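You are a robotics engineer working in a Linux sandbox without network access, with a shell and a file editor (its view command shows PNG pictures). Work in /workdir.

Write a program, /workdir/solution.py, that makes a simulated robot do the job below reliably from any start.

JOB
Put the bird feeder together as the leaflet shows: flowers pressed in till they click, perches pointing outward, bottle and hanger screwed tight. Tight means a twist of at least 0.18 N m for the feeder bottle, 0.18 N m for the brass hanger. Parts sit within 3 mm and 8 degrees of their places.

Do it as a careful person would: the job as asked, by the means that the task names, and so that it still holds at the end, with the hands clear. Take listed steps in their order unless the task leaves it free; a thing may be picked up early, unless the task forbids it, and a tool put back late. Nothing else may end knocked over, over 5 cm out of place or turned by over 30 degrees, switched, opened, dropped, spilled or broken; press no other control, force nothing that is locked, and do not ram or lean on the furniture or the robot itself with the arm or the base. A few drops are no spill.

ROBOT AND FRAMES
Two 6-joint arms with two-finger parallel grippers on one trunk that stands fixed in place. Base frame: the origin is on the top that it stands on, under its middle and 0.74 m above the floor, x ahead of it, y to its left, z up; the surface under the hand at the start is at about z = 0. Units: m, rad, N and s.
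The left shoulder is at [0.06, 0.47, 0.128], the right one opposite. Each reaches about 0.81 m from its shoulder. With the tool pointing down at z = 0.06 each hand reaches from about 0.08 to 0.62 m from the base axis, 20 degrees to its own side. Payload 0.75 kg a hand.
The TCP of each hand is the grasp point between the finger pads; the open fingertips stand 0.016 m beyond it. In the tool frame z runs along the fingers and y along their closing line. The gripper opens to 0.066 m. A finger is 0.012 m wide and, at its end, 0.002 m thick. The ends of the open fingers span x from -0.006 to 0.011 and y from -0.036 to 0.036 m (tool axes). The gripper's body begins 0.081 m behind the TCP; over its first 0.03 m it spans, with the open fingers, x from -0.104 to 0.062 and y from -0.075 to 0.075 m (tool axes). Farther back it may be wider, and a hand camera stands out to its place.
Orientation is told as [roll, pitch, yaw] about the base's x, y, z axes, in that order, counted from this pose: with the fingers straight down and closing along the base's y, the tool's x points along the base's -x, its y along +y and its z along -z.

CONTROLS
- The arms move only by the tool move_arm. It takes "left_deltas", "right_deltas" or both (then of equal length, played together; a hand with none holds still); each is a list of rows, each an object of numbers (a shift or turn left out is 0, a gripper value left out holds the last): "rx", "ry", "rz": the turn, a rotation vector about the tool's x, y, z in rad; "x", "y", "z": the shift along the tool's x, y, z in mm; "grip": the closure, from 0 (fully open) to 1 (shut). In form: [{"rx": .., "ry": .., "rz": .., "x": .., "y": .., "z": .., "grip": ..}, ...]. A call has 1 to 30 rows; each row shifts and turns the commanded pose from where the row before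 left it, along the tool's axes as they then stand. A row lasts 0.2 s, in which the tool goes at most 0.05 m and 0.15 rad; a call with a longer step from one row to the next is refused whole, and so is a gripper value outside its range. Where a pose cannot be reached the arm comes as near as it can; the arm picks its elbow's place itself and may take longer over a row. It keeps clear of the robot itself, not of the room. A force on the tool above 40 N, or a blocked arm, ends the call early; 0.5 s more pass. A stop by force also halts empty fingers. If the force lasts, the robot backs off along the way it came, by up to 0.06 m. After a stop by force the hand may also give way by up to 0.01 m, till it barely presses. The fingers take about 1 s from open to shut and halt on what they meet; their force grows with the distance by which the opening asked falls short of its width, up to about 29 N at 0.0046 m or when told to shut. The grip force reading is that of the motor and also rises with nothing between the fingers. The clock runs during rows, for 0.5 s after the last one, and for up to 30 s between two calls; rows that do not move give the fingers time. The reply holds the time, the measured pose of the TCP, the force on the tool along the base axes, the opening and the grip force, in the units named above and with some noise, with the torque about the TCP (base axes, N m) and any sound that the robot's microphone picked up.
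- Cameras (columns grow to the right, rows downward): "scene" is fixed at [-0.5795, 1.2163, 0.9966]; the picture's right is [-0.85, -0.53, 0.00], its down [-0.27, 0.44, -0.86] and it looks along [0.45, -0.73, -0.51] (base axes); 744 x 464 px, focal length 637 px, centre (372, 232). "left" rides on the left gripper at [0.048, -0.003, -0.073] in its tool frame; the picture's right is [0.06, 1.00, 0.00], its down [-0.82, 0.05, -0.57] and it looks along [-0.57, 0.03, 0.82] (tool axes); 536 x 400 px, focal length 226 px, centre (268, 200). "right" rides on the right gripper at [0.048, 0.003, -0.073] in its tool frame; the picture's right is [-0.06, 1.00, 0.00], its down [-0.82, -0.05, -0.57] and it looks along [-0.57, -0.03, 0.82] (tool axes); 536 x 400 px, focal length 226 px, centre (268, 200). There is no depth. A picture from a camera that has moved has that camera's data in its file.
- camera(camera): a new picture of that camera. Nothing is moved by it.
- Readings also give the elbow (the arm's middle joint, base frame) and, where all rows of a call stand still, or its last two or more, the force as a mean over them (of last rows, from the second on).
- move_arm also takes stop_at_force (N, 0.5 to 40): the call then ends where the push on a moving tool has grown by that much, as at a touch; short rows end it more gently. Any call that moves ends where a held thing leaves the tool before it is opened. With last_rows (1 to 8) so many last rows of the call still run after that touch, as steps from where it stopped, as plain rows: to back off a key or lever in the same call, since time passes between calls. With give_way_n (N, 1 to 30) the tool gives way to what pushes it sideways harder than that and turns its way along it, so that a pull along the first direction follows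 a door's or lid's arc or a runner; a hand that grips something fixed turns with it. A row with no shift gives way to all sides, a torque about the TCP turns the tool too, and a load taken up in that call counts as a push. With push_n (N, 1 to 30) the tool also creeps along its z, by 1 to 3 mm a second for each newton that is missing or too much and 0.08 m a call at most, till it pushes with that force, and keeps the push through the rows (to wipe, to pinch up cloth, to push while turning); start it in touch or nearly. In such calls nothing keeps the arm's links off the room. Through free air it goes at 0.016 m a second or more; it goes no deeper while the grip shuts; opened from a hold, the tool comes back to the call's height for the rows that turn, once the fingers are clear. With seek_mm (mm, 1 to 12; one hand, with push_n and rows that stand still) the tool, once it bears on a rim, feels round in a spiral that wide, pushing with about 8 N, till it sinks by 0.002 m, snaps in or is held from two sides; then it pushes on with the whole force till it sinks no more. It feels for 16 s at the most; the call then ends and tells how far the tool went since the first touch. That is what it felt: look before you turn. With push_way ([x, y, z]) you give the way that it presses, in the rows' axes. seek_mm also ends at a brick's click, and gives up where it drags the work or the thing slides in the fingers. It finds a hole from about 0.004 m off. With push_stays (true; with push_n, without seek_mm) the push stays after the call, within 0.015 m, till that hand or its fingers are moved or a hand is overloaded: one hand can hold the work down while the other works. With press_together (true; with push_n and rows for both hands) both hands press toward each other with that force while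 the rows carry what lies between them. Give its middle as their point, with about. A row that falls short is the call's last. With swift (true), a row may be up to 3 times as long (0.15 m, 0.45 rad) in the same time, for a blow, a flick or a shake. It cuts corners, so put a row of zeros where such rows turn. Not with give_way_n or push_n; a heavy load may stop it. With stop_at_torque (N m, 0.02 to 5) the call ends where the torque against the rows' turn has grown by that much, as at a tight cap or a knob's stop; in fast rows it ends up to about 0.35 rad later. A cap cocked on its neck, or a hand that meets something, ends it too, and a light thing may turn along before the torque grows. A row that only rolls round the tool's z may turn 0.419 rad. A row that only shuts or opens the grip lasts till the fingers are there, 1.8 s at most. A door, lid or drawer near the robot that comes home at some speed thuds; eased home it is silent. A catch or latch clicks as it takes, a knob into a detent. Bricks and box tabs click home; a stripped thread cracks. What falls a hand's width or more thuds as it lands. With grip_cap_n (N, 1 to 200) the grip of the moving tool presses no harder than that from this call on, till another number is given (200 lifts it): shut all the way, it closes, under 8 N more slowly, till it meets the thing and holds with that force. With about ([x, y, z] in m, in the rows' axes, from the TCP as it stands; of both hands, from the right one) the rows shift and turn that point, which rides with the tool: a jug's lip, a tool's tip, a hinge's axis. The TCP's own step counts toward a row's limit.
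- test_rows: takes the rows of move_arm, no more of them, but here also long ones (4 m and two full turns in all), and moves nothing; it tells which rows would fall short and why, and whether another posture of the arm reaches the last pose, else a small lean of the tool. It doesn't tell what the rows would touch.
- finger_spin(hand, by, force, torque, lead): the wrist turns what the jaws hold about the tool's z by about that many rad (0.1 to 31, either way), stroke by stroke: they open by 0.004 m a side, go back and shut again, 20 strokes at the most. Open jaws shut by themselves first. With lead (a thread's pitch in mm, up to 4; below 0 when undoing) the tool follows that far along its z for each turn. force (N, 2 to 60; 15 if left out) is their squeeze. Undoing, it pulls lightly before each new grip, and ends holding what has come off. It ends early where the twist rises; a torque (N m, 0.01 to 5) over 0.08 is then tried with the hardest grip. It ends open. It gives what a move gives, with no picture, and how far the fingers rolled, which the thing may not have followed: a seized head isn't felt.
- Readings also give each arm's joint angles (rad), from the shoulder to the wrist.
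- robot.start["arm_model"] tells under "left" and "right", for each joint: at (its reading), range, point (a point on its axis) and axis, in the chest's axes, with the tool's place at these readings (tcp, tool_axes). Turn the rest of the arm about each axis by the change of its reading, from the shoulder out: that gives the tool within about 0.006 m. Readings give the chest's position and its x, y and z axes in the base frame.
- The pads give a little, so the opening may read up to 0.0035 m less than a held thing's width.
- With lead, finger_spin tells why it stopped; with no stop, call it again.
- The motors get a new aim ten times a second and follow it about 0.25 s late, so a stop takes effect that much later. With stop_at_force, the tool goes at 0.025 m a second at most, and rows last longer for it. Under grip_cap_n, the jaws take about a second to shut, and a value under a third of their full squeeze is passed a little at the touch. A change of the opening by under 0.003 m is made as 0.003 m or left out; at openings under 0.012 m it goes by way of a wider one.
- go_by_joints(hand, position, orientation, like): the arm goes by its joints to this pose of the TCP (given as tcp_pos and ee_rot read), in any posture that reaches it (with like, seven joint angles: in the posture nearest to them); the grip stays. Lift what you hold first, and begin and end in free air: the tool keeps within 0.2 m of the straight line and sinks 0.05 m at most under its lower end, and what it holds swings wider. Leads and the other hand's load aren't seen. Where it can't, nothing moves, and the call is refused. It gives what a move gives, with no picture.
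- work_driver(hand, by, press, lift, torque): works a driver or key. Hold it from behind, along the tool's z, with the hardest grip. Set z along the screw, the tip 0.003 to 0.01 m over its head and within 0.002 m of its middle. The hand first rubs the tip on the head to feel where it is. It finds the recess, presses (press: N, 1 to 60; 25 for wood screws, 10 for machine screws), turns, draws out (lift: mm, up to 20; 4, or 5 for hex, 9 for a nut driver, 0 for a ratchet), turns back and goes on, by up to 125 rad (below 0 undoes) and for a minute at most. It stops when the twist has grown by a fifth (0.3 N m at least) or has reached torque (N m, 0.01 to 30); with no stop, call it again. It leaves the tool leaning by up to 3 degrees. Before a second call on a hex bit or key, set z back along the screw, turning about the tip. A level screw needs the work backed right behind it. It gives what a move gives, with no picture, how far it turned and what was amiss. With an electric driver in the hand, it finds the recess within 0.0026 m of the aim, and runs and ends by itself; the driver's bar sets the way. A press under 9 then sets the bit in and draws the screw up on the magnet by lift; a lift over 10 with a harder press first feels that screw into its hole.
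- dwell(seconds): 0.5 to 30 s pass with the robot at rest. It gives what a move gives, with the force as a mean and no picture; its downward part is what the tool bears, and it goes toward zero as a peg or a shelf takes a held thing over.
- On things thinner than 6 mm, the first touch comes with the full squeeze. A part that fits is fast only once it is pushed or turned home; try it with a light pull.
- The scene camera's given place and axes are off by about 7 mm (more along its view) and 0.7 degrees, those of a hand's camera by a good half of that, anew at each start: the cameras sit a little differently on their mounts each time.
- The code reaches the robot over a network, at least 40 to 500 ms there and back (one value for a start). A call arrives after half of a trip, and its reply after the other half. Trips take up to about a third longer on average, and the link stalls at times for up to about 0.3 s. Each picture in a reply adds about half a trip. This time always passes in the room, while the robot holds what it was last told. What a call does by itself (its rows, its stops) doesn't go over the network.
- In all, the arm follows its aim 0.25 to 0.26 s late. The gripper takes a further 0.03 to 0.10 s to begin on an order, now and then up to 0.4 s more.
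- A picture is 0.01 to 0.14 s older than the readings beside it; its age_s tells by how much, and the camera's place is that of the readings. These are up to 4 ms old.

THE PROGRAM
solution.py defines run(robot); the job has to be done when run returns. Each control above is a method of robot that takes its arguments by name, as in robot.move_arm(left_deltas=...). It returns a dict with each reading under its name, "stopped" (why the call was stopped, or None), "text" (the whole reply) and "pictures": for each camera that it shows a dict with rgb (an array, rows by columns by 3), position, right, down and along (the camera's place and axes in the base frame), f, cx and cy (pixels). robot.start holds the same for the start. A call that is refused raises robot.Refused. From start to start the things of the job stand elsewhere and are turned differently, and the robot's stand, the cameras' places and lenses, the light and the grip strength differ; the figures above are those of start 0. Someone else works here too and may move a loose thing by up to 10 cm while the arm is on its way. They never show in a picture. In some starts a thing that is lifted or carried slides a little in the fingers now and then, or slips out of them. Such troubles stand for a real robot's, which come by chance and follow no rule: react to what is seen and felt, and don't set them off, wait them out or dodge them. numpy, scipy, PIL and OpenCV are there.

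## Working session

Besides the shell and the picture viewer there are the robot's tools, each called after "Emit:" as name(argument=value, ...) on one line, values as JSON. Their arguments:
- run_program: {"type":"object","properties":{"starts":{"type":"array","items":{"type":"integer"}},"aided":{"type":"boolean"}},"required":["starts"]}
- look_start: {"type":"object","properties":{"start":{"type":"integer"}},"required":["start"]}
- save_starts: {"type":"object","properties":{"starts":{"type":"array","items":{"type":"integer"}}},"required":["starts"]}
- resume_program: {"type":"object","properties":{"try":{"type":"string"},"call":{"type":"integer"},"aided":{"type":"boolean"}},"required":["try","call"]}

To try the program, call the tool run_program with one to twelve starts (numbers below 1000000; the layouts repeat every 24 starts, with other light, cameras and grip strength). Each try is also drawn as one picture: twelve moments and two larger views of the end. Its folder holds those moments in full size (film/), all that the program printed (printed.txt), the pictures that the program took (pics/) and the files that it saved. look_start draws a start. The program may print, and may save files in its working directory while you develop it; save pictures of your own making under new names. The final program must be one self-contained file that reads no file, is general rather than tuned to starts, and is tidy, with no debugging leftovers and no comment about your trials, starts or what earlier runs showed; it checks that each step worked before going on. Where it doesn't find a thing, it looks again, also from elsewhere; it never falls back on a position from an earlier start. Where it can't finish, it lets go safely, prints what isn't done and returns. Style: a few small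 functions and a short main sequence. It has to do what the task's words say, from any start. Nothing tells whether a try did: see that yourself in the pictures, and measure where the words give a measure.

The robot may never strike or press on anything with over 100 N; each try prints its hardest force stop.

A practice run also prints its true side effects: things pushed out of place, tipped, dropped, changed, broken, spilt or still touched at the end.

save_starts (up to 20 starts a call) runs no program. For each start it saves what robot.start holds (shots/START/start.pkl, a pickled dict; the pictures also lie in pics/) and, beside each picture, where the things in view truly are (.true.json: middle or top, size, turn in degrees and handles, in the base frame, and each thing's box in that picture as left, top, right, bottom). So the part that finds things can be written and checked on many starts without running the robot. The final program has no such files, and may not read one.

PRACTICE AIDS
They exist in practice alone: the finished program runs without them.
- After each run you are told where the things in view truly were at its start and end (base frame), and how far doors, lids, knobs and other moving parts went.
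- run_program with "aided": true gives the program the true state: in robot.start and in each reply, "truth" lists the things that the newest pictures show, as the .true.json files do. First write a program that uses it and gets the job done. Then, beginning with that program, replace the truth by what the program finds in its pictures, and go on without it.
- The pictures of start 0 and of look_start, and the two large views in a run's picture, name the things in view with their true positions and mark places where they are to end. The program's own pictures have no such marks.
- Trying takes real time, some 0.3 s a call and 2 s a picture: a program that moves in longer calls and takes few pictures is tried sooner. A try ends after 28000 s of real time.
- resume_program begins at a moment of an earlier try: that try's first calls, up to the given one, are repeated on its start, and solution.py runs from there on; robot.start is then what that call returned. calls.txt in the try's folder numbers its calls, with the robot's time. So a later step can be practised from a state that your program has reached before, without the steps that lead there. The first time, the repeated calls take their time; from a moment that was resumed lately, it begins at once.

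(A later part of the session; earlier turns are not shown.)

```bash
cd /workdir && cat src/c_vision.py src/d_parts.py
```

```text
# ---------------------------------------------------------------- pictures

# Each colour is judged from log(red / green), log(blue / green) and brightness,
# after the picture is balanced so that the table top has a fixed colour.
TABLE = np.array([130, 162, 126], np.float32)
COLOURS = {
    "table": lambda r, b, v: ramp(abs(r + 0.21), 0.14, 0.08) * ramp(abs(b + 0.24), 0.14, 0.08),
    "red": lambda r, b, v: ramp(r, 0.2, 0.5) * ramp(b, -0.5, -0.3),
    "yellow": lambda r, b, v: (ramp(b + np.maximum(r, 0), -0.42, -0.7) * ramp(r, 0.7, 0.5)
                               * ramp(r, -0.3, -0.15)),
    "maroon": lambda r, b, v: ramp(r, 0.25, 0.5) * ramp(b, -0.9, -0.4),
    "brass": lambda r, b, v: ramp(b, -0.4, -0.7) * ramp(r, -0.2, 0),
    "black": lambda r, b, v: (ramp(v, 0.75, 0.5) * ramp(r - 0.35 * v, -0.36, -0.24)
                              * ramp(r, 0.45, 0.25) * ramp(b, -0.4, -0.2)),
    "white": lambda r, b, v: ramp(v, 0.3, 0.5) * ramp(r + b, -0.35, -0.15) * ramp(r, 0.3, 0.15),
    "green": lambda r, b, v: ramp(r, -0.28, -0.45),
    "wood": lambda r, b, v: (ramp(r, -0.08, 0.1) * ramp(r, 0.6, 0.45) * ramp(b, -0.95, -0.7)
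                             * ramp(b, -0.1, -0.2)),
    "dark": lambda r, b, v: ramp(v, 0.75, 0.25),
    "brightness": lambda r, b, v: v,
    "bottle": lambda r, b, v: np.maximum(ramp(b, -0.2, -0.09) * ramp(v, 0.45, 0.65),
                                         ramp(r, -0.15, -0.03) * ramp(b, -0.4, -0.25)),
}


def camera_pose(data):
    axes = Rotation.from_matrix(np.c_[data["right"], data["down"], data["along"]])
    return pose(data["position"], axes.as_rotvec())


def sample(image, pixels):
    pixels = pixels.astype(np.float32)
    return cv2.remap(image, pixels[..., 0], pixels[..., 1], cv2.INTER_LINEAR,
                     borderMode=cv2.BORDER_REPLICATE)


class Tones:
    def __init__(self, rgb, balance):
        self.rgb, self.balance = rgb, balance


@functools.lru_cache(16)
def colour_map(tones, name):
    r, g, b = cv2.split(cv2.GaussianBlur(np.float32(tones.rgb), (0, 0), 0.7) * tones.balance + 6)
    return COLOURS[name](np.log(r / g), np.log(b / g), np.maximum(np.maximum(r, g), b) / 168)


class Picture:
    """A hand camera's picture, with a mask of what must not be looked at."""

    def __init__(self, arm, data):
        self.arm, self.f = arm, data["f"]
        self.middle = np.array([data["cx"], data["cy"]]) - 0.5
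        self.reading = arm.joints_read(camera_pose(data) @ inv(arm.given_mount))
        self.opening = arm.opening
        self.rgb = np.ascontiguousarray(data["rgb"], np.uint8)
        self.size = self.rgb.shape[:2]
        some = self.rgb[::4, ::4].reshape(-1, 3)
        r, g, b = some.T
        top = some[(g > 1.08 * r) & (g > 1.03 * b) & (r > 0.6 * g) & (g > 60)]
        if len(top) > 300:
            arm.balance = np.float32(TABLE / np.median(top, axis=0))
        self.colour = functools.partial(colour_map, Tones(self.rgb, arm.balance))
        self.place()

    def place(self):
        """Work out the camera's pose with the arm's present calibration."""
        self.tool = self.arm.forward(self.reading + self.arm.offset)
        self.eye = self.tool @ self.arm.mount
        self.view = inv(self.eye)
        self.hidden = np.ones(self.size, np.uint8)
        self.hidden[2:-2, 2:-2] = 0
        fingers = finger(1, self.opening) + finger(-1, self.opening)
        self.hidden = self.without([(fingers, self.tool)]).hidden

    def project(self, points, T=np.eye(4)):
        p = apply(self.view @ T, points)
        return p[..., :2] / np.maximum(p[..., 2:], 0.001) * self.f + self.middle, p[..., 2]

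    def on_level(self, pixel, height):
        ray = self.eye[:3, :3] @ np.r_[(pixel - self.middle) / self.f, 1]
        return self.eye[:3, 3] + ray * (height - self.eye[2, 3]) / min(ray[2], -0.01)

    def silhouette(self, pieces, T):
        mask = np.zeros(self.size, np.uint8)
        for piece in pieces:
            pixels, depth = self.project(piece, T)
            if depth.min() > 0.005:
                hull = cv2.convexHull((16 * pixels).astype(np.int32))
                cv2.fillConvexPoly(mask, hull, 1, shift=4)
        return mask

    def without(self, bodies):
        """The same picture with some (pieces, pose) bodies masked out."""
        other = copy.copy(self)
        for pieces, T in bodies:
            other.hidden = other.hidden | cv2.dilate(self.silhouette(pieces, T), np.ones((5, 5)))
        return other

    def rim(self, corners, T):
        """Points along a convex figure's outline, and their outward normals in the picture."""
        pixels, depth = self.project(corners, T)
        if depth.min() < 0.01:
            return np.zeros((0, 3)), np.zeros((0, 2))
        i = cv2.convexHull(pixels.astype(np.float32), returnPoints=False).ravel()
        j = np.roll(i, -1)
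        sides = pixels[j] - pixels[i]
        lengths = norm(sides, axis=1) + 1e-9
        ends = np.cumsum(lengths)
        n = int(np.clip(ends[-1] / 2.5, 4, 400))
        along = (np.arange(n) + 0.5) * ends[-1] / n
        k = np.searchsorted(ends, along)
        i, j, t = i[k], j[k], 1 - (ends[k] - along) / lengths[k]
        t = t * depth[i] / (t * depth[i] + (1 - t) * depth[j])
        return (corners[i] + t[:, None] * (corners[j] - corners[i]),
                sides[k, ::-1] * (1, -1) / lengths[k, None])

    def shows(self, pixels):
        return sample(self.hidden, pixels[:, None])[:, 0] == 0

    def expected_edges(self, kind, T):
        """The outline and the marks of a part, as (colour, points, normals)."""
        points, normals = map(np.vstack, zip(*[self.rim(piece, T) for piece in kind.pieces]))
        if len(points):
            beside = self.project(points, T)[0] + 2 * normals
            free = sample(self.silhouette(kind.pieces, T), beside[:, None])[:, 0] == 0
            yield kind.colour, points[free], normals[free]
        eye = apply(inv(T), self.eye[:3, 3])
        for colour, corners in kind.marks:
            sight = eye - corners.mean(0)
            if sight[2] > 0.35 * norm(sight):
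                yield (colour, *self.rim(corners, T))

    def find_edges(self, colour, pixels, normals, reach):
        """Where a colour ends along each normal, and how clearly."""
        steps = np.arange(-reach - 2, reach + 2.1)
        c = sample(self.colour(colour), pixels[:, None] + steps[:, None] * normals[:, None])
        fall = (c[:, :-4] + c[:, 1:-3] - c[:, 3:-1] - c[:, 4:]) / 2
        best = np.argmax(fall * (1 - 0.4 * (steps[2:-2] / reach) ** 2), axis=1)
        edges = pixels + steps[best + 2, None] * normals
        for _ in range(2):
            across = np.arange(-2.25, 2.3, 0.5)[:, None] * normals[:, None]
            c = sample(self.rgb, edges[:, None] + across).astype(float)
            inner, outer = c[:, :2].mean(1, keepdims=True), c[:, -2:].mean(1, keepdims=True)
            share = ((c - outer) * (inner - outer)).sum(2) / (((inner - outer) ** 2).sum(2) + 1)
            edges = edges + (np.clip(share, 0, 1).sum(1, keepdims=True) / 2 - 2.5) * normals
        clear = ramp(fall[np.arange(len(best)), best], 0.15, 0.5)
        return edges, clear * self.shows(edges + 2 * normals)

    def match(self, kind, T, reach):
        """Points on a part's edges, their normals, where they show and how clearly."""
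        found = [(np.zeros((0, 3)), np.zeros((0, 2)), np.zeros((0, 2)), np.zeros(0))]
        for colour, points, normals in self.expected_edges(kind, T):
            pixels = self.project(points, T)[0]
            seen = self.shows(pixels + 2 * normals) if len(points) else np.zeros(0, bool)
            if seen.any():
                found.append((apply(T, points[seen]), normals[seen],
                              *self.find_edges(colour, pixels[seen], normals[seen], reach)))
        return found


class Fit:
    """A part's pose fitted to the edges in a picture.

    The pose may leave its first guess by about `spread` (shifts, then turns) in `frame`.
    `riders` are (kind, pose on the part) of other parts on top of it, lowest first; they hide
    some of its edges, and those that sit on it without play add their own.
    """

    def __init__(self, picture, kind, guess, spread, reach=8, frame=None, riders=()):
        frame = pose(apply(guess, kind.centre)) if frame is None else frame
        local, spread, change = inv(frame) @ guess, np.array(spread), np.zeros(6)
        self.picture, self.T = picture, guess
        layers = []
        for rider, seat in riders[::-1]:
            layers += [(picture, rider, seat)] if rider.firm else []
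            picture = picture.without([(rider.pieces, guess @ seat)])
        layers.append((picture, kind, np.eye(4)))
        for reach in [r for r in (24, 18, 12, 8, 5, 3, 3, 3) if r <= reach]:
            found = [edges for layer, each, seat in layers
                     for edges in layer.match(each, self.T @ seat, reach)]
            points, normals, edges, clear = map(np.concatenate, zip(*found))
            points = apply(inv(self.T), points)
            for _ in range(3):
                pixels, depth = picture.project(points, self.T)
                error = ((edges - pixels) * normals).sum(1)
                slope = np.c_[picture.f * normals, -((pixels - picture.middle) * normals).sum(1)]
                slope = slope / depth[:, None] @ (picture.view @ frame)[:3, :3]
                lever = apply(inv(frame) @ self.T, points) - change[:3]
                J = np.c_[slope, np.cross(lever, slope)]
                tolerance = np.maximum(max(reach / 2.5, 1.2), 0.5 * MM * picture.f / depth)
                weight = clear / (1 + (error / tolerance) ** 2) ** 2
                self.information = J.T @ (J * weight[:, None])
                stiff = reach / spread ** 2
                change += np.linalg.solve(self.information + np.diag(stiff),
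                                          J.T @ (weight * error) - stiff * change)
                self.T = frame @ pose(change[:3], change[3:]) @ local
        self.support = weight.sum()
        self.quality = self.support / (len(weight) + 5)


# ---------------------------------------------------------------- the parts

UPRIGHT, ON_SIDE = np.eye(4), turned(Y, 90 * DEG)
PAD = np.array([3, 0, 12]) * MM         # where the fingers bear on a part, in the tool's axes
ROUND = 99                              # how often a round part repeats in a full turn
GAP = 6 * MM                            # room beside each finger before it closes


class Grasp:
    """A pose of the tool in a part's axes, with how unwelcome it is and if it serves to fit it."""

    def __init__(self, T, width, cost, fits):
        self.T, self.width, self.cost, self.fits = T, width, cost, fits
        self.opening = min(width + 2 * GAP, WIDEST)


def grasps(height, width, leans, spins=(0,), cost=0, fits=True, shift=(0, 0, 0), axis=UPRIGHT):
    """Grasps across an axis: from the top, or leaning about the closing line (mm, degrees)."""
    return [Grasp(axis @ pose(height * MM * Z, spin * Z) @ turned(Y, lean * DEG) @ DOWN
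                  @ pose(np.array(shift) * MM - PAD), width * MM, cost, fits)
            for spin in spins for lean in leans]


class Kind:
    """A kind of part: its looks, the ways it lies or may be put down, and its grasps."""

    def __init__(self, name, count, colour, pieces, grasps, marks=(), rests=(UPRIGHT,),
                 stands=(UPRIGHT,), repeats=ROUND, brightness=(0, 9), squeeze=200, firm=False):
        self.name, self.count, self.colour, self.brightness = name, count, colour, brightness
        self.pieces, self.marks, self.repeats, self.firm = pieces, marks, repeats, firm
        self.rests, self.stands, self.grasps, self.squeeze = rests, stands, grasps, squeeze
        self.spins = turned(Z, around(24 if repeats == ROUND else 1))
        self.corners = np.vstack(pieces)
        self.centre = (self.corners.min(0) + self.corners.max(0)) / 2
        self.radius = norm(self.corners - self.centre, axis=1).max()
        self.skin = skin(pieces, self.radius / 5)

    def headings(self, rest, n):
        """The part lying like this, at those of n turns about the vertical that differ."""
        different = n // self.repeats if abs(rest[2, 2]) > 0.99 else n
        return turned(Z, around(n)[:max(different, 1)]) @ rest

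    def grounded(self, T, place=None):
        """The pose let down onto the table, with the part's centre over a place if given."""
        shift = np.zeros(T.shape[:-2] + (3,))
        shift[..., 2] = -apply(T, self.corners)[..., 2].min(-1)
        if place is not None:
            shift[..., :2] = place[:2] - apply(T, self.centre)[..., :2]
        return pose(shift) @ T

    def settled(self, T):
        """The poses into which the part rocks when it is let go at some poses."""
        ups = np.array([(rest @ turn)[2, :3] for rest in self.rests for turn in turned(Z, around(2))])
        up = (T[:, :3, :3] @ ups[(T[:, 2, :3] @ ups.T).argmax(1), :, None])[..., 0]
        centre = pose(apply(T, self.centre))
        return self.grounded(centre @ pose(turn=np.cross(up, Z)) @ inv(centre) @ T)


def resting(up):
    """The turn that brings a direction of a part to the top."""
    axis = np.cross(up, Z)
    return turned(axis / norm(axis), np.arccos(up[2] / norm(up)))


def copies(poses, *pieces):
    return [apply(T, piece) for T in poses for piece in pieces]


PORTS = turned(Z, around(4)) @ pose(50 * MM * X)
SOCKETS = turned(Z, around(4)) @ pose(80 * MM * X)
FLIPS, CROSSWISE = around(2), around(2) + 90 * DEG
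ON_AXIS, SHALLOW = (3, 0, 0), (0, 0, -3)

DISH = Kind(
    "dish", 1, "red",
    [lathe((65, 0), (70, 11.5), (70, 20.3), (65.8, 25), n=72), lathe((15, 25), (15, 42), (13, 44))]
    + copies(PORTS, lathe((9, 25), (9, 35.5)))
    + copies(SOCKETS, box((-20, 9), (-9, 9), (5.7, 24.6))),
    grasps(37, 31, range(-45, 46, 15), around(4))
    + grasps(37, 31, (-15, 0, 15), around(4) + 45 * DEG),
    [("dark", mark) for mark in [lathe((10.55, 44))] + copies(PORTS, lathe((4.22, 34.1)))
     + copies(SOCKETS, box((-4.25, 4.25), (-4.25, 4.25), (23,)))], repeats=4)
FLOWER = Kind(
    "flower", 4, "yellow",
    [lathe((13.95, 16.6), (13.95, 25)), lathe((8.45, 9.3), (8.45, 16.6)),
     lathe((2.7, 0), (3.9, 1.2), (3.9, 9.3), n=12)],
    grasps(21, 27, (-15, 0, 15)) + grasps(21, 27, (-15, 0, 15), cost=2, shift=SHALLOW)
    + grasps(21, 27, (-45, -30, 30, 45), fits=False)
    + grasps(21, 27, (-30, 30), cost=2, fits=False, shift=SHALLOW)
    + grasps(21, 27, (-90, -65, 65, 90), cost=1, fits=False)
    + grasps(16, 27, (-135, -130, 130, 135), cost=1, fits=False),
    [("maroon", lathe((3.45, 25)))],
    [UPRIGHT, turned(Y, 57 * DEG), ON_SIDE, turned(Y, 180 * DEG)],
    [UPRIGHT, turned(Y, 85 * DEG)], brightness=(0.93, 9), firm=True)
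PERCH = Kind(
    "perch", 4, "black",
    [box((-7.7, 7.7), (-7.7, 7.7), (13, 28.7)), box((-4, 4), (-4, 4), (0.5, 13)),
     box((7, 34), (-2.35, 2.35), (16.3, 20.5)),
     apply(pose((0.0342, 0, 0.0182), 90 * DEG * X), lathe((2.8, -22), (2.8, 22), n=12))],
    grasps(21, 15.6, [*range(-135, 46, 15), 135]) + grasps(21, 15.6, range(-45, 136, 15), [np.pi])
    + grasps(24.5, 15.6, (-30, 0, 30), FLIPS, 2)
    + grasps(27, 15.6, (-55, -45, 45, 55), CROSSWISE, 2, shift=SHALLOW)
    + grasps(33, 5.6, (-20, 0, 20), CROSSWISE, 1, False, axis=pose(18.2 * MM * Z) @ ON_SIDE),
    rests=[turned(Y, 26 * DEG), UPRIGHT, resting(X), resting((0.33, 0.94, 0)),
           resting((0.33, -0.94, 0)), turned(Y, 166 * DEG)],
    stands=[turned(Y, 26 * DEG), resting(X)], repeats=1)
SEAL = Kind(
    "seal", 1, "white", ring((24, 0), (24, 8.5), (17.5, 8.5), (16.5, 7.5), (16.5, 0)),
    grasps(5.5, 48, (-15, 0, 15)) + grasps(7, 48, (-30, 30), cost=1), squeeze=6)
BOTTLE = Kind(
    "bottle", 1, "bottle",
    [lathe((22.7, 0), (22.7, 16)), lathe((19, 16), (19, 21)),
     lathe((19, 21), (28, 34.5), (29, 38.5), (29, 106), (27.4, 114), (18.7, 122)),
     lathe((17.8, 122), (17.8, 126.3)), lathe((3.5, 126), (3.5, 157), n=12)],
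    grasps(99, 58, [0], shift=ON_AXIS) + grasps(90, 58, (-60, -50, -40, 40, 50, 60), fits=False)
    + grasps(72, 58, (-115, -90, 90, 115), fits=False),
    [("red", lathe((17.8, 122), (17.8, 126.3)))], [ON_SIDE, UPRIGHT], [UPRIGHT, ON_SIDE], firm=True)
MOAT = Kind(
    "moat", 1, "green", [lathe((27, 0), (27, 18.1), n=40), lathe((8.5, 10), (8.5, 21.2))],
    grasps(11, 54, range(-30, 16, 15)) + grasps(11, 54, (-60, -45, 30, 45, 60), fits=False),
    [("dark", lathe((4.4, 21.2))), ("dark", lathe((23.8, 18.1), n=40))],
    [UPRIGHT, ON_SIDE], squeeze=15, firm=True)
HANGER = Kind(
    "hanger", 1, "brass",
    [lathe((13, 0), (13, 14.7), (10.4, 17.3))]
    + copies([pose(31.75 * MM * Z, 90 * DEG * X)],
             *ring(*zip(12.25 + 2.2 * np.cos(around(6)), 2.2 * np.sin(around(6))), n=12)),
    grasps(6.5, 26, [0], FLIPS, shift=ON_AXIS)
    + grasps(9, 26, (-75, -65, -55, 55, 65, 75), CROSSWISE, fits=False)
    + grasps(8, 26, (-135, -108, -90, 90, 108, 135), CROSSWISE, fits=False)
    + grasps(9, 26, (-108, -70, 70, 108), np.radians([72, 108, 252, 288]), 1, False),
    rests=[turned(X, 108 * DEG), UPRIGHT], stands=turned(X, np.radians([0, 15, 28, 108, -108])),
    repeats=2, brightness=(0, 1.1))
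SPOT = Kind(        # a place to touch with the fingertips
    "spot", 1, "red", [box((-1, 1), (-1, 1), (0, 1))], grasps(4.4, 0, range(-40, 41, 20)))
LOOSE = [BOTTLE, MOAT, SEAL, FLOWER, HANGER, PERCH]
```

```bash
cd /workdir && cat src/e_world.py src/f_look.py
```

```text
# ---------------------------------------------------------------- what is on the table

ON_TABLE = (4 * MM, 4 * MM, 1.5 * MM, 2 * DEG, 2 * DEG, 8 * DEG)
STANDING = (6 * MM, 6 * MM, 1 * MM, 0.5 * DEG, 0.5 * DEG, 8 * DEG)
ANYWHERE = (10 * MM, 10 * MM, 10 * MM, 5 * DEG, 5 * DEG, 8 * DEG)
PEG = 12.5 * MM                         # a perch may hang this far over a board's edge
SITE_RADIUS = 0.125                     # the room that the finished feeder needs
POST = lathe((40, 0), (40, 600))
FEET = pose([(0.06, 0.47, 0), (0.06, -0.47, 0)])
ROBOT = [lathe((55, 0), (55, 45))] + copies(
    FEET, lathe((108, 0), (108, 22)), lathe((70, 0), (70, 170)), box((-210, 0), (-75, 75), (0, 75)))
GUARDED = copies(FEET, lathe((90, 0), (90, 170)))       # the arms refuse to come any nearer
WRIST = [box((-22, 22), (-77, 77), (-108, -60)), box((-38, 63), (-22, 22), (-110, -72)),
         apply(pose((-0.097, 0, -0.089), 25 * DEG * Y), box((0, 60), (-27, 27), (-33, 0))),
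         lathe((42, -240), (42, -100), n=8)]


def blade_edges(opening_mm):
    blades = [finger(side, opening_mm * MM)[0] for side in (1, -1)]
    return np.reshape([np.linspace(blade[:4], blade[4:], 14) for blade in blades], (-1, 3))


@functools.lru_cache(None)
def hand_points(opening_mm):
    """Points on the hand's surface in the tool's axes."""
    (blade, root), (blade2, root2) = (finger(side, opening_mm * MM) for side in (1, -1))
    tips = skin([blade, blade2], 4 * MM)
    return np.vstack([blade_edges(opening_mm), tips[tips[:, 2] > 0.008],
                      skin([blade, blade2, root, root2], 13 * MM), skin(WRIST, 22 * MM)])


class Relief:
    """The height of everything on the table, on a millimetre grid, widened by a margin."""
    CORNER = np.array([-0.25, -0.85])

    def __init__(self, pieces, margin_mm):
        heights = np.zeros((1700, 1200), np.float32)
        for piece in sorted(pieces, key=lambda piece: piece[:, 2].max()):
            cells = np.round((piece[:, :2] - self.CORNER) / MM).astype(np.int32)
            cv2.fillConvexPoly(heights, cv2.convexHull(cells), float(piece[:, 2].max()))
        size = (2 * margin_mm + 1,) * 2
        self.heights = cv2.dilate(heights, cv2.getStructuringElement(cv2.MORPH_ELLIPSE, size))

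    def cells(self, points):
        cells = ((points[..., :2] - self.CORNER) / MM + 0.5).astype(int)
        return cells[..., 1].clip(0, 1699), cells[..., 0].clip(0, 1199)

    def under(self, points):
        return self.heights[self.cells(points)]

    def room(self, points):
        """Level distances of points from the nearest thing."""
        free = (self.heights == 0).astype(np.uint8)
        return cv2.distanceTransform(free, cv2.DIST_L2, 5)[self.cells(points)] * MM

    def clearance(self, points):
        return (points[..., 2] - self.under(points)).min(-1)

    def arm_clearance(self, arm, q, points):
        """How far the forearm and some points that ride with the tool stay above things.

        The farther a point is from the fingertips, the more headroom it is given.
        """
        elbow, wrist, tool = (arm.base @ T for T in chain(q))
        forearm = np.linspace(elbow[..., :3, 3], wrist[..., :3, 3], 9, axis=-2)[..., 3:, :]
        forearm = np.concatenate([forearm + 0.03 * (side - Z) for side in (X, -X, Y, -Y)], -2)
        riding = apply(tool, points) - np.outer(0.06 * np.maximum(0.01 - points[:, 2], 0), Z)
        return np.minimum(self.clearance(riding), self.clearance(forearm))


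class Part:
    """A part's pose, with the support of the edges that gave it (0: a mere guess)."""

    def __init__(self, kind, T, support=0):
        self.kind, self.T, self.support = kind, T, support
        self.votes = 0      # how much the colours in all pictures speak for it

    @property
    def place(self):
        return apply(self.T, self.kind.centre)

    @property
    def body(self):
        return self.kind.pieces, self.T


def colour_within(picture, kind, T):
    """How well each pixel where a part should show has the part's colour."""
    return picture.colour(kind.colour)[picture.silhouette(kind.pieces, T) > picture.hidden]


def merit(fit, kind):
    """How strongly colour and edges speak for a fit; 0 if they do not."""
    colour = colour_within(fit.picture, kind, fit.T)
    if fit.quality < 0.42 or not len(colour) or colour.mean() < 1 - 0.7 * fit.quality:
        return 0
    return max((colour - 0.4).sum() * fit.quality, 0)


def slide_onto(picture, kind, T, votes):
    """Shift a pose level with the table to where its silhouette collects the most votes."""
    mask = picture.silhouette(kind.pieces, T)
    x, y, w, h = cv2.boundingRect(mask)
    if min(w, h) < 3:
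        return 0, T
    slack = int(0.5 * max(w, h))
    window = cv2.getRectSubPix(votes, (w + 2 * slack, h + 2 * slack),
                               (x + (w - 1) / 2, y + (h - 1) / 2))
    scores = cv2.matchTemplate(window, mask[y:y + h, x:x + w].astype(np.float32), cv2.TM_CCORR)
    _, score, _, best = cv2.minMaxLoc(scores)
    centre = apply(T, kind.centre)
    pixel = picture.project(centre)[0] + best - slack
    return score, pose(picture.on_level(pixel, centre[2]) - centre) @ T


def recognise(picture, kind, place, floor=0, spread=ON_TABLE, likely=None):
    """The best fit of a part that lies near a place; a likely pose is given a head start."""
    votes = (2 * picture.colour(kind.colour) - 1) * (picture.hidden == 0)
    guesses = []
    for rest in kind.rests:
        poses = raised(kind.grounded(kind.headings(rest, 48 if kind is DISH else 24), place), floor)
        slid = [slide_onto(picture, kind, T, votes) for T in poses]
        guesses += sorted(slid, key=lambda guess: -guess[0])[:2]
    guesses = [T for score, T in sorted(guesses, key=lambda guess: -guess[0])[:5] if score > 0]
    if likely is not None and norm(apply(likely, kind.centre) - place) < kind.radius:
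        guesses.append(likely)
    fits = []
    for T in guesses:
        size = kind.radius * picture.f / picture.project(kind.centre, T)[1]
        fit = Fit(picture, kind, T, spread, max(size / 4, 5))
        fit.merit = merit(fit, kind) * (1.12 if T is likely else 1)
        fits += [fit] if fit.merit else []
    return max(fits, key=lambda fit: fit.merit, default=None)


def blobs(picture, kind):
    """Places on the table where a patch of a part's colour and rough size shows."""
    mask = ((picture.colour(kind.colour) > 0.5) > picture.hidden).astype(np.uint8)
    mask = cv2.morphologyEx(mask, cv2.MORPH_CLOSE, np.ones((3, 3)))
    n, labels, stats, middles = cv2.connectedComponentsWithStats(mask)
    for label in range(1, n):
        place = picture.on_level(middles[label], 0.015)
        scale = picture.project(place)[1] / picture.f / kind.radius
        if (0.2 < stats[label, cv2.CC_STAT_AREA] * scale ** 2 < 9
                and 0 < place[0] < 0.75 and abs(place[1]) < 0.68):
            brightness = np.median(picture.colour("brightness")[labels == label])
            if kind.brightness[0] < brightness < kind.brightness[1]:
                yield place


def find_holders(pictures):
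    """The wooden boards, from a map of the table pieced together from pictures."""
    x, y = np.meshgrid(np.arange(0, 0.65, 0.003), np.arange(-0.65, 0.65, 0.003))
    points = np.dstack([x, y, np.full(x.shape, 0.017)])
    votes = np.zeros(x.shape)
    for picture in pictures:
        pixels = picture.project(points)[0]
        votes += (sample(picture.colour("wood"), pixels) - 0.4) * (sample(picture.hidden, pixels) == 0)
    wood = cv2.morphologyEx((votes > 0).astype(np.uint8), cv2.MORPH_CLOSE, np.ones((5, 5)))
    n, labels = cv2.connectedComponents(cv2.morphologyEx(wood, cv2.MORPH_OPEN, np.ones((11, 11))))
    for label in range(1, n):
        frame = cv2.minAreaRect(points[labels == label][:, :2].astype(np.float32))
        if 0.07 < min(frame[1]) and max(frame[1]) < 0.25:
            yield np.array([(x, y, z) for x, y in cv2.boxPoints(frame) for z in (0, 0.018)])


def find_leaflet(pictures):
    """The leaflet, which leans back from its lower edge, as a row of boxes."""
    x, y, yaw = np.mgrid[0.35:0.8:0.01, -0.4:0.4:0.02, -0.5:0.51:0.07].reshape(3, -1)
    poses = pose(np.c_[x, y, 0 * x], np.outer(yaw, Z))
    across = np.linspace(-0.2, 0.2, 7)
    sheet = [(0.45 * up, side, 0.89 * up) for up in (0.008, 0.025, 0.06) for side in across]
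    beside = [(-gap, side, 0) for gap in (0.008, 0.025) for side in across]
    beside += [(0.45 * up, side, 0.89 * up) for up in (0.008, 0.025, 0.06) for side in (-0.225, 0.225)]
    signs = np.r_[np.ones(len(sheet)), -np.ones(len(beside))]
    votes = np.zeros(len(poses))
    for picture in pictures:
        paper = (picture.colour("white") - picture.colour("table") + 1) * (picture.hidden == 0)
        paper = paper + picture.hidden - 1
        votes += sample(paper, picture.project(np.array(sheet + beside), poses)[0]) @ signs
    steps = [box((x - 15, 215), (-225, 225), (0, min(2 * x + 30, 280))) for x in range(0, 140, 15)]
    return copies([poses[votes.argmax()]], *steps)


class World:
    """The two arms and all that is known of the table."""
    mishaps = ()

    def __init__(self, robot):
        self.robot = robot
        self.arms = [Arm(robot, "left"), Arm(robot, "right")]
        self.arms[0].other, self.arms[1].other = self.arms[::-1]
        self.holders, self.leaflet = [], []
        self.dish = None
        self.site = None    # where the feeder is to be built
        self.loose = []     # parts on the table or in a hand
        self.fitted = []    # (kind, pose on the dish) of the parts that are in their places
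        self.slack = None   # the kind of a fitted part that is not screwed tight yet
        self.setbacks = 0   # in the present step; each one makes the hands look from elsewhere
        self.mishaps = []   # the tool poses at which they came, which plans then avoid

    def feeder(self):
        """The parts that are on the dish."""
        return [Part(kind, self.dish.T @ T) for kind, T in self.fitted]

    def relief(self, margin_mm, *leave_out, post=True):
        parts = list(self.loose)
        if self.dish and self.dish not in leave_out:
            parts += [self.dish] + self.feeder()
        pieces = ROBOT + GUARDED + [POST] * post + self.holders + self.leaflet
        for part in parts:
            if part not in leave_out:
                pieces += copies([part.T], *part.kind.pieces)
        return Relief(pieces, margin_mm)

    def lacks(self, kind):
        """How many parts of a kind the feeder still lacks."""
        return kind.count - [fitted for fitted, _ in self.fitted].count(kind)

    def see_dish(self, picture):
        """Fit the dish and what is on it where it is thought to be, or else wherever it shows."""
        def refined(T):
            level = pose(T[:3, 3] * (1, 1, 0), np.arctan2(T[1, 0], T[0, 0]) * Z)
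            reach = 24 if picture.eye[2, 3] < 0.16 else 12
            return Fit(picture, DISH, level, STANDING, reach, riders=self.fitted)

        picture = picture.without([part.body for part in self.loose])
        turns = [0] if self.lacks(BOTTLE) else np.arange(-30, 46, 15) * DEG   # screwing may turn it
        fits = [refined(self.dish.T @ turned(Z, turn)) for turn in turns if self.dish]
        if all(fit.quality < 0.35 for fit in fits):
            rough = [recognise(picture, DISH, place, spread=ANYWHERE) for place in blobs(picture, DISH)]
            fits += [refined(fit.T @ quarter) if self.dish else fit
                     for fit in rough if fit for quarter in turned(Z, around(4))]
        fits = [fit for fit in fits if fit.quality > 0.3 and fit.support > 60]
        return max(fits, key=lambda fit: fit.support, default=None)

    def track(self, picture, part):
        """Check a loose part against a picture: True if seen, False if gone, None if unclear."""
        kind = part.kind
        pixels, depth = picture.project(kind.skin, part.T)
        if depth.min() < 0.02 or picture.shows(pixels).mean() < 0.45:
            return None
        fit = Fit(picture, kind, part.T, ON_TABLE, max(0.007 * picture.f / depth.mean(), 5))
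        if merit(fit, kind):
            if fit.support > 0.7 * part.support:
                part.T, part.support = fit.T, fit.support
            return True
        return False if colour_within(picture, kind, part.T).mean() < 0.45 else None

    def search(self, picture, kind, likely):
        """Fits of the parts of a kind that show in a picture and are not known yet."""
        known = self.loose + self.feeder() + ([self.dish] if kind is BOTTLE else [])
        if kind in (FLOWER, HANGER):    # these may lie inside the seal
            known = [part for part in known if part.kind is not SEAL]
        fixed = ROBOT + [POST] + self.leaflet
        picture = picture.without([part.body for part in known] + [(fixed, UPRIGHT)])
        relief = Relief(self.holders + copies([self.dish.T], DISH.pieces[0]), 5)
        for place in blobs(picture, kind):
            top = float(relief.under(place))
            floors = {0, top, max(top - PEG, 0) if kind is PERCH else 0}
            for _ in range(kind.count):
                fits = [recognise(picture, kind, place, floor, likely=likely) for floor in floors]
                fits = sorted((fit for fit in fits if fit and fit.support > 15), key=lambda fit: fit.merit)
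                if not fits:
                    break
                yield from fits
                picture = picture.without([(kind.pieces, fits[-1].T)])

    def update(self, pictures, sought=None):
        """Bring the loose parts up to date with some pictures; gives the newly found ones."""
        held = [arm.held.part for arm in self.arms if arm.held]
        for picture in pictures:
            self.loose = [part for part in self.loose
                          if part in held or self.track(picture, part) is not False]
        known = list(self.loose)
        for kind in filter(self.lacks, LOOSE):
            # From above, a perch looks the same upside down, so its known pose is preferred.
            likely = sought.T if sought and sought.kind is kind is PERCH else None
            fits = [fit for picture in pictures for fit in self.search(picture, kind, likely)]
            found = [Part(kind, fit.T, fit.support) for fit in fits]
            parts = [part for part in self.loose if part.kind is kind]
            for picture, part in itertools.product(pictures, parts + found):
                colour = colour_within(picture, kind, part.T)
                part.votes += (colour - 0.4).sum() / (len(colour) + 200)
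            for new, _ in sorted(zip(found, fits), key=lambda both: -both[0].votes ** 3 * both[1].merit):
                rivals = [part for part in parts + found if norm(part.place - new.place) < kind.radius]
                if not any(part in parts or 0.65 * part.votes > abs(new.votes) for part in rivals):
                    parts.append(new)
            parts.sort(key=lambda part: (part not in held, -part.votes))
            self.loose = [part for part in self.loose if part.kind is not kind]
            self.loose += parts[:self.lacks(kind)]
        return [part for part in self.loose if part not in known]

    def renew(self, pictures, part):
        """Forget a loose part and find it afresh in some pictures; None if it does not show."""
        self.loose = [other for other in self.loose if other is not part]
        found = [new for new in self.update(pictures, part) if new.kind is part.kind]
        return min(found, key=lambda new: norm(new.place - part.place), default=None)


# ---------------------------------------------------------------- moving about and looking

SWEEP_SHIFTS = (0, 0.04, -0.04, 0.02)


def riding_points(arm):
    """Points on the hand and on what it holds, in the tool's axes."""
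    points = hand_points(round(arm.opening / MM))
    if arm.held:
        points = np.vstack([points, apply(arm.held.T, arm.held.part.kind.skin)])
    return points


def route(arm, relief, goal):
    """Joint path to a pose: up, across as low as is clear, and down."""
    start, points, routes = arm.tool, riding_points(arm), []
    for level in min(start[2, 3], goal[2, 3]) + np.arange(0, 0.4, 0.02):
        legs = []
        for T in (start, goal):
            rise = max(level - T[2, 3], 0)
            lifts = np.linspace(0, rise, int(rise / 0.025 + 1.99))
            q = arm.inverse(pose(np.outer(lifts, Z)) @ T)[0]
            legs.append(q.clip(LOWEST + arm.offset - 0.03, HIGHEST + arm.offset + 0.03))
        n = int(np.abs(legs[1][-1] - legs[0][-1]).max() / 0.03) + 2
        across = np.linspace(legs[0][-1], legs[1][-1], n)
        clearance = relief.arm_clearance(arm, across, points).min()
        pace = 3 if arm.held else 4
        routes.append((min(clearance, 0.02), -level,
                       np.vstack([legs[0][1:], across[pace:-1:pace], legs[1][::-1]])))
        if clearance > 0.02:
            break
    return max(routes, key=lambda route: route[:2])[2]


def travel(world, arm, goal):
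    """Take a hand to a pose in free air; an idle other hand in its way goes home first."""
    other = arm.other
    if not other.held and other.miss(other.home) > 0.05:
        go(world, other, other.home)
    go(world, arm, goal)


def go(world, arm, goal):
    relief = world.relief(10, arm.held and arm.held.part, post=False)
    for lift in (0.01, 0.03, 0.03):
        if not arm.aim_known or (arm.played > 250 and not arm.held):
            arm.jump(arm.inverse(raised(arm.tool, lift))[0])
        arm.trim *= 0.5
        path = route(arm, relief, goal)
        if arm.follow(path) and arm.miss(arm.forward(path[-1])) < 0.02:
            return
        arm.aim_known = False
    raise Setback(f"the {arm.name} arm is blocked on its way")


def viewpoints(world, arm, point, distance, headroom):
    """Free tool poses from which a point shows ahead of the fingers, with their joint angles."""
    leans = pose(turn=[(0, 0, 0)] + [(lean * np.cos(a), lean * np.sin(a), 0)
                                     for lean in (15 * DEG, 30 * DEG, 45 * DEG) for a in around(8)])
    turns = (leans[:, None] @ turned(Z, around(16)) @ DOWN).reshape(-1, 4, 4)
    sight = np.array([-np.sin(16 * DEG), 0, np.cos(16 * DEG)])
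    poses = pose(point) @ turns @ pose(-arm.mount[:3, 3] - distance * sight)
    q, room = arm.inverse(poses)
    slant = np.arccos(np.clip(-turns[:, 2, :3] @ sight, -1, 1))
    free = (room > 0.1) & (slant < 45 * DEG) & (np.abs(q[:, 3]) < 1.3)
    free[free] = world.relief(20).arm_clearance(arm, q[free], hand_points(66)) > headroom
    return poses[free], q[free], slant[free]


def look_at(world, point, distance, nth=0, slant=0):
    """A picture of a point, from the best place or from the nth of some other good ones."""
    choices = []
    for farther in (0, 0.05, 0.12):
        for arm in [arm for arm in world.arms if not arm.held]:
            for T, q, angle in zip(*viewpoints(world, arm, point, distance + farther, 0.03)):
                cost = 3 * abs(angle - slant) + 0.15 * np.abs(q - arm.q).sum() + 20 * farther
                choices.append((cost, arm, T))
    if not choices:
        raise Setback("there is no place to look from")
    choices.sort(key=lambda choice: choice[0])
    _, arm, T = choices[(11 * nth + 7 * world.setbacks) % len(choices)]
    arm.grip(WIDEST)
    travel(world, arm, T)
    return arm.picture()


def sweep(world, shift=0.0):
    """Pictures of the whole table from above."""
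    pictures = []
    for arm in world.arms:
        arm.grip(WIDEST)
        side = np.sign(arm.base[1, 3]) * (0.25 + shift)
        for x, pitch in ((0.06, 0), (0.19, 0), (0.32, 0), (0.4, 8), (0.42, 24)):
            travel(world, arm, pose((x + shift, side, 0.31), -pitch * DEG * Y) @ DOWN)
            pictures.append(arm.picture())
    return pictures


def calibrate(world, pictures):
    """Find joint offsets and camera mounts that make pictures agree on the dish; gives those."""
    def assume(x):
        for arm, values in zip(world.arms, x[:24].reshape(2, 12)):
            arm.offset, arm.mount = values[:6], arm.given_mount @ pose(values[6:9], values[9:])
        world.dish.T = pose(x[24:27], x[27] * Z)

    def errors(x, sightings):
        assume(x)
        rows = []
        for arm, reading, seen, weights in sightings:
            miss = inv(arm.forward(reading + arm.offset) @ arm.mount @ seen) @ world.dish.T
            row = weights @ np.r_[miss[:3, 3], rotvec(miss)]
            rows.append(row / (1 + row @ row / 25) ** 0.25)
        return np.concatenate(rows + [x / usual])

    usual = np.r_[([0.012, 0.008, 0.008, 0.05, 0.015, 0.07] + [0.003] * 3 + [0.005] * 3) * 2,
                  10, 10, 0.0005, 100]
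    blur = np.diag([0.15 * MM] * 3 + [0.0015] * 3) ** 2
    x = np.r_[np.zeros(24), world.dish.T[:3, 3], np.arctan2(*world.dish.T[1::-1, 0])]
    for reach in (24, 12, 8):
        sightings = []
        for picture in pictures:
            fit = Fit(picture, DISH, world.dish.T, ANYWHERE, reach, world.dish.T)
            if fit.quality > 0.45 and fit.support > 80:
                doubt = 0.3 * inv(fit.information + np.eye(6)) + blur
                sightings.append((picture.arm, picture.reading, picture.view @ fit.T,
                                  np.linalg.cholesky(inv(doubt)).T))
        x = least_squares(errors, x, args=(sightings,), x_scale=0.01, max_nfev=15).x
        assume(x)
        for picture in pictures:
            picture.place()
    fits = [Fit(picture, DISH, world.dish.T, ANYWHERE, 8, world.dish.T) for picture in pictures]
    return [fit.picture for fit in fits
            if fit.quality > 0.45 and norm((fit.T - world.dish.T)[:3, 3]) < 4 * MM]


def dish_views(world, arm, n):
    """Pictures of the dish from postures that differ as much as they can."""
    poses, q, _ = map(np.concatenate, zip(*[
        viewpoints(world, arm, world.dish.place, distance, 0.08) for distance in (0.2, 0.25, 0.3)]))
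    chosen = [np.argmin(norm(q - np.median(q, axis=0), axis=1))]
    while len(chosen) < n:
        chosen.append(norm((q[:, None] - q[chosen]) * (2, 1, 1, 1, 1.5, 0.5), axis=2).min(1).argmax())
    for i in sorted(chosen, key=lambda i: q[i, 5]):
        travel(world, arm, poses[i])
        yield arm.picture()


def survey(world):
    """Find the dish, calibrate both arms on it, and find all else."""
    world.dish = None
    pictures = sweep(world, SWEEP_SHIFTS[world.setbacks % len(SWEEP_SHIFTS)])
    fits = list(filter(None, [world.see_dish(picture) for picture in pictures]))
    if not fits:
        raise Setback("the dish is not to be seen")
    world.dish = Part(DISH, max(fits, key=lambda fit: fit.support).T)
    world.leaflet = find_leaflet(pictures)
    calibrate(world, pictures)
    views = [view for arm in world.arms for view in dish_views(world, arm, 7)]
    if len(set(views) - set(calibrate(world, pictures + views))) > 2:
        raise Setback("the pictures do not agree on where the dish is")
    world.leaflet = find_leaflet(pictures + views)
    world.holders = list(find_holders(pictures + views))
    world.update(pictures + views)


def find_dish(world):
    """Look for the dish where it was last seen, then from farther off, then everywhere."""
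    def pictures():
        for nth, distance in enumerate((0.22, 0.3, 0.3)):
            yield look_at(world, world.dish.place, distance, nth)
        yield from sweep(world)

    for picture in pictures():
        if fit := world.see_dish(picture):
            world.dish.T = fit.T
            return picture
    raise Setback("the dish is not to be seen")


def inspect(world, part):
    """Find a loose part anew from close by; None if it is no longer near its place."""
    slants = (40 * DEG, 0) if part.kind is PERCH else (0,)
    for nth, farther in enumerate((0, 0.12, 0)):
        place, distance = part.place, 0.13 + 1.5 * part.kind.radius + farther
        part = world.renew([look_at(world, place, distance, nth, slant) for slant in slants], part) or part
        if part in world.loose and not farther and norm(part.place - place) < 0.04:
            break
    return part if part in world.loose else None


def find(world, kind):
    """The loose part of a kind to take next, just seen from close by.

    Parts next to the dish come first, then those that lie awkwardly, while most seats are free.
    """
    for shift in SWEEP_SHIFTS:
        for _ in range(kind.count + 1):
            parts = [part for part in world.loose if part.kind is kind]
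            if parts:
                part = min(parts, key=lambda part: (
                    norm(part.place - world.dish.place) > SITE_RADIUS,
                    min(effort(world, part, part.T[None]).min(), 9) - 2 * (tilt(part.T) > 1)))
                if part := inspect(world, part):
                    return part
        find_dish(world)
        world.update(sweep(world, shift))
    raise Trouble(f"no {kind.name} is to be found")
```

```bash
cd /workdir && cat src/g_plan.py src/h_handle.py
```

```text
# ---------------------------------------------------------------- planning

BACKED_OFF = pose(-0.04 * Z)            # the hand comes and leaves along its fingers
SIGHT = np.array([-0.47, 0, 0.88])      # from the camera to the fingertips, in the tool's axes
REGRASP = 3.0                           # the cost of putting a part down on its way


def effort(world, part, poses):
    """How awkward it is to hold a part at some poses, by [pose, spin, arm, grasp]."""
    choices = part.kind.grasps
    tools = (poses[:, None] @ part.kind.spins)[:, :, None] @ np.array([g.T for g in choices])
    i, s, k = np.nonzero((tilt(tools) > 118 * DEG) & (np.abs(tools[..., 2, 1]) < 0.45))
    costs, tools = np.full(tools.shape[:2] + (2, len(choices)), np.inf), tools[i, s, k]
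    widths = np.array([round(grasp.width / MM) for grasp in choices])[k]
    basic = (np.array([grasp.cost for grasp in choices])[k] + (np.pi - tilt(tools)) ** 2
             + np.arccos(np.clip(-tools[:, 2, :3] @ SIGHT, -1, 1)) ** 2 + 6 * tools[:, 2, 1] ** 2)
    for T in world.mishaps:
        basic += 3 * ((norm((tools - T)[:, :3, 3], axis=1) < 0.07) & (norm(tools - T, axis=(1, 2)) < 0.6))
    tight, loose = world.relief(2, part), world.relief(7, part)
    for (j, arm), width in itertools.product(enumerate(world.arms), set(widths)):
        hand = np.vstack([hand_points(min(width + 2 * GAP / MM, 66)), blade_edges(width)])
        for n in np.array_split(np.flatnonzero(widths == width), len(tools) // 400 + 1):
            q, room = arm.inverse(np.array([tools[n], tools[n] @ BACKED_OFF, raised(tools[n], 0.03)]))
            within = room.min(0) > 0.04
            n, q, room = n[within], q[:2, within], room.min(0)[within]
            if len(n):
                hits, cramped = (relief.arm_clearance(arm, q, hand).min(0) < -1.5 * MM
                                 for relief in (tight, loose))
                cost = basic[n] + ramp(room, 0.35, 0) + 1.5 * cramped + 0.2 * q[0, :, 3] ** 2
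                costs[i[n], s[n], j, k[n]] = np.where(hits, np.inf, cost)
    return costs


def table_grid(step):
    x, y = np.mgrid[0.1:0.5:step, -0.5:0.51:step].reshape(2, -1)
    return np.c_[x, y, 0 * x]


def reaches(world, places):
    """Level distances of places from the two shoulders."""
    return np.array([norm((places - arm.base[:3, 3])[..., :2], axis=-1) for arm in world.arms])


def put_downs(world, part, stands):
    """Poses on free spots all over the table."""
    kind, grid, poses = part.kind, table_grid(0.015), []
    grid = grid[reaches(world, grid).min(0) < 0.52]
    room = np.minimum(world.relief(0, part).room(grid), norm(grid - world.site, axis=1) - SITE_RADIUS)
    for stand in stands:
        footing = norm(((kind.corners - kind.centre) @ stand[:3, :3].T)[:, :2], axis=1).max()
        spots = grid[room >= min(footing + 0.025, np.sort(room)[-60])]
        chosen = [spots[norm(spots - part.place, axis=1).argmin()]]
        while len(chosen) < 24:
            chosen.append(spots[norm(spots[:, None] - chosen, axis=2).min(1).argmax()])
        poses += [kind.grounded(kind.headings(stand, 12), spot) for spot in chosen]
    return np.concatenate(poses)


def plan(world, part, goals, fitting, regrasp):
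    """The next move that brings a part toward one of some goal poses.

    Gives the arm, the grasp, the pose to bring it to and the number of that goal, or None
    where the part first has to be put down and gripped anew, at the cost `regrasp`.
    """
    def carrying(poses):
        return 1.5 * norm(poses[:, :3, 3] - part.place, axis=1)[:, None, None, None]

    kind = part.kind
    takes = effort(world, part, part.T[None])[0]
    take = takes.min(0)
    unfit = [0 if grasp.fits or not fitting else np.inf for grasp in kind.grasps]
    poses, costs = goals, 2 * effort(world, part, goals) + unfit + carrying(goals)
    if take.min() < np.inf and (take + costs).min() > take.min() + costs.min() + regrasp:
        stops = put_downs(world, part, kind.stands)
        there, again = (effort(world, part, T) + carrying(T) for T in (stops, kind.settled(stops)))
        onward = costs.min((0, 1))
        for _ in range(2):
            through = there + regrasp + (again + onward).min((1, 2, 3), keepdims=True)
            onward = np.minimum(onward, through.min((0, 1)))
        poses, costs = np.concatenate([goals, stops]), np.concatenate([costs, through])
    if (take + costs).min() == np.inf:
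        raise Blocked(f"there is no way to move the {kind.name}")
    i, s, j, k = np.unravel_index((take + costs).argmin(), costs.shape)
    part.T = part.T @ kind.spins[takes[:, j, k].argmin()]
    return world.arms[j], kind.grasps[k], poses[i] @ kind.spins[s], i if i < len(goals) else None


def choose_site(world):
    """A place where both arms can work on the feeder, and the parts that lie in the way."""
    sites = table_grid(0.01)
    sites = sites[sites[:, 0] > 0.195]
    far = reaches(world, sites)
    room = Relief(ROBOT + world.holders + world.leaflet, 0).room(sites)
    cost = (100 * np.maximum(far.min(0) - 0.49, 0) + 30 * np.maximum(far.max(0) - 0.515, 0)
            + 300 * np.maximum(0.105 - room, 0) + 10 * np.maximum(0.23 - sites[:, 0], 0))
    overlaps = np.array([norm((sites[:, None] - apply(part.T, part.kind.skin))[..., :2], axis=-1)
                         .min(1) < SITE_RADIUS for part in world.loose]).reshape(-1, len(sites))
    best = np.argmin(cost + overlaps.sum(0))
    return sites[best], [part for part, overlap in zip(world.loose, overlaps[:, best]) if overlap]


# ---------------------------------------------------------------- picking and placing

SLID = (0.7 * MM, 1.5 * MM, 3 * MM, 0.5 * DEG, 0.5 * DEG, 3 * DEG)
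SWUNG = (3 * MM, 1.5 * MM, 3 * MM, 2 * DEG, 10 * DEG, 3 * DEG)


class Held:
    """A part in a hand, with its pose in the tool's axes and the opening at which it is held."""

    def __init__(self, part, T, width):
        self.part, self.T, self.width = part, T, width
        self.origin, self.seen = part.T, True


def pick(world, arm, part, grasp):
    """Grip a part on the table, after a last look at it."""
    arm.grip(grasp.opening)
    travel(world, arm, part.T @ grasp.T @ BACKED_OFF)
    planned, picture = part.place, arm.picture()
    fit = Fit(picture, part.kind, part.T, ON_TABLE, 18)
    if not merit(fit, part.kind) or norm(apply(fit.T, part.kind.centre) - planned) > 0.012:
        world.renew([picture], part)
        raise Setback(f"the {part.kind.name} is not where it was")
    part.T = fit.T
    goal = part.T @ grasp.T
    if arm.glide(goal @ pose(-0.016 * Z), 0.008):
        arm.settle(goal @ pose(-0.016 * Z), 1.5 * MM, 2 * MM, 3)
    if arm.aim_known and arm.glide(goal, 0.005):
        arm.settle(goal, 2 * MM, 1.2 * MM, 2)
    in_hand = inv(arm.tool) @ part.T
    in_hand[1, 3] -= (in_hand @ grasp.T)[1, 3]
    if arm.aim_known and arm.miss(goal) < 0.007:
        arm.grip(0, part.kind.squeeze)
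    say('pick', part.kind.name, arm.name, 'miss', (inv(goal) @ arm.tool)[:3, 3] * 1000, 'q', round(fit.quality, 2), 'open', arm.opening, arm.reply[arm.name + '_grasp_force'])
    if not -0.004 < arm.opening - grasp.width < 0.003:
        release(arm, grasp.opening)
        raise Setback(f"the {part.kind.name} was not gripped as meant")
    arm.held = Held(part, in_hand, arm.opening)
    lift_off(world, arm)


def lift_off(world, arm):
    """Lift the held part. If it lies against something, it is first drawn away from that."""
    shifts = pose(np.vstack([np.zeros(3), 0.012 * turned(Z, around(16))[:, :3, 0]]))
    points = apply(shifts @ arm.tool, riding_points(arm))
    close = (world.relief(8, arm.held.part).under(points) > points[..., 2].clip(0) + 0.004).sum(1)
    say('close', close[0], close.min())
    if close[0] > 3 * close.min() + 6:
        arm.glide(raised(shifts[close.argmin()] @ arm.tool, 0.002), 0.003)
        arm.held.origin = shifts[close.argmin()] @ arm.held.origin
    arm.glide(raised(arm.tool, 0.015), 0.005)


def release(arm, opening=None):
    """Open the fingers and draw them back."""
    arm.held = None
    arm.grip(opening or min(arm.opening + 2 * GAP, WIDEST))
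    arm.glide(arm.tool @ BACKED_OFF)


def see_held(arm):
    """A picture, from which the held part's pose in the fingers is renewed."""
    held, picture = arm.held, arm.picture()
    kind = held.part.kind
    slid, swung = (Fit(picture, kind, picture.tool @ held.T, spread, 18, picture.tool @ pose(PAD))
                   for spread in (SLID, SWUNG))
    fit = swung if swung.support > 1.13 * slid.support else slid
    change = inv(pose(PAD)) @ inv(picture.tool) @ fit.T @ inv(held.T) @ pose(PAD)
    say('held', kind.name, change[:3, 3] * 1000, rotvec(change) / DEG, 'q', round(fit.quality, 2), round(slid.support), round(swung.support), 'open', arm.opening)
    held.seen = fit.quality > 0.27
    if held.seen:
        held.T = inv(picture.tool) @ fit.T
    held.part.T = picture.tool @ held.T
    return picture


def put_down(world, arm, T):
    """Stand the held part on the table at a pose."""
    part = arm.held.part
    travel(world, arm, raised(T, 0.02) @ inv(arm.held.T))
    see_held(arm)
    arm.glide(raised(T, 0.008) @ inv(arm.held.T), 0.006)
    arm.glide(raised(T, -0.002) @ inv(arm.held.T), 0.003)
    say('put', (inv(T) @ arm.tool @ arm.held.T)[:3, 3] * 1000, arm.reply[arm.name + '_ft_force'])
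    part.T = T
    release(arm)


def drag(world, part):
    """Draw a part that cannot be gripped toward open ground, under the closed fingertips."""
    ways = turned(Z, around(16))[:, :3, 0]
    room = world.relief(0, part).room(part.place + np.multiply.outer((0.02, 0.04, 0.06), ways))
    spot = np.r_[part.place[:2], world.relief(2).under(part.place)]
    touch = Part(SPOT, None)
    costs = (effort(world, touch, pose([spot])) + effort(world, touch, pose(spot + 0.06 * ways))
             - 60 * np.minimum(room, 0.05).sum(0)[:, None, None, None])
    if costs.min() < np.inf:
        i, s, j, k = np.unravel_index(costs.argmin(), costs.shape)
        arm = world.arms[j]
        arm.grip(0)
        travel(world, arm, pose(spot + 0.012 * Z) @ SPOT.spins[s] @ SPOT.grasps[k].T)
        arm.sink(spot[2] + 0.01)
        path = arm.inverse(pose(np.linspace(0, 0.06, 9)[1:, None] * ways[i] - 0.003 * Z) @ arm.tool)[0]
        arm.play(arm.aims(path))
        arm.glide(raised(arm.tool, 0.03))
        say('dragged', part.kind.name, spot * 1000, ways[i], arm.name)


def take(world, part, goals, fitting, moves=0):
    """Pick a part up for its next move toward some goals; gives what plan() does, less the grasp."""
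    try:
        if sum(norm(T[:3, 3] - part.place) < 0.07 for T in world.mishaps) > 3:
            world.mishaps = []
            raise Blocked(f"the {part.kind.name} cannot be gripped where it lies")
        arm, grasp, T, goal = plan(world, part, goals, fitting, REGRASP * (1 + moves / 2))
    except Blocked:
        if part is not world.dish:
            drag(world, part)
        raise
    say('plan', part.kind.name, part.place * 1000, round(tilt(part.T) / DEG), arm.name, 'tilts', round(180 - tilt(part.T @ grasp.T) / DEG), round(180 - tilt(T @ grasp.T) / DEG), goal, T[:3, 3] * 1000)
    pick(world, arm, part, grasp)
    return arm, T, goal


def watch_dish(world, picture):
    """Renew the dish's pose from a picture that must show it."""
    fit = world.see_dish(picture)
    if not fit:
        raise Setback("the dish is not where it was")
    say('dish', (inv(world.dish.T) @ fit.T)[:3, 3] * 1000, rotvec(inv(world.dish.T) @ fit.T) / DEG, round(fit.quality, 2), round(fit.support))
    world.dish.T = fit.T


def line_up(world, arm, seat, height, aside=0.0):
    """Hold the part at a height over its seat, after a look from a little higher and aside."""
    def goal():
        return world.dish.T @ raised(seat, height) @ inv(arm.held.T)

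    for _ in range(3):
        toward_camera = goal()[:3, 0] * (1, 1, 0)
        travel(world, arm, pose(0.006 * Z - aside * toward_camera / norm(toward_camera)) @ goal())
        watch_dish(world, see_held(arm))
        if not arm.held.seen:
            break
        if arm.miss(goal()) < 0.015 + aside:
            arm.glide(goal(), 0.004 + aside / 8)
            arm.settle(goal(), 0.7 * MM)
            say('lined', (inv(goal() @ arm.held.T) @ arm.tool @ arm.held.T)[:3, 3] * 1000)
            return
    raise Setback(f"the {arm.held.part.kind.name} could not be lined up")
```

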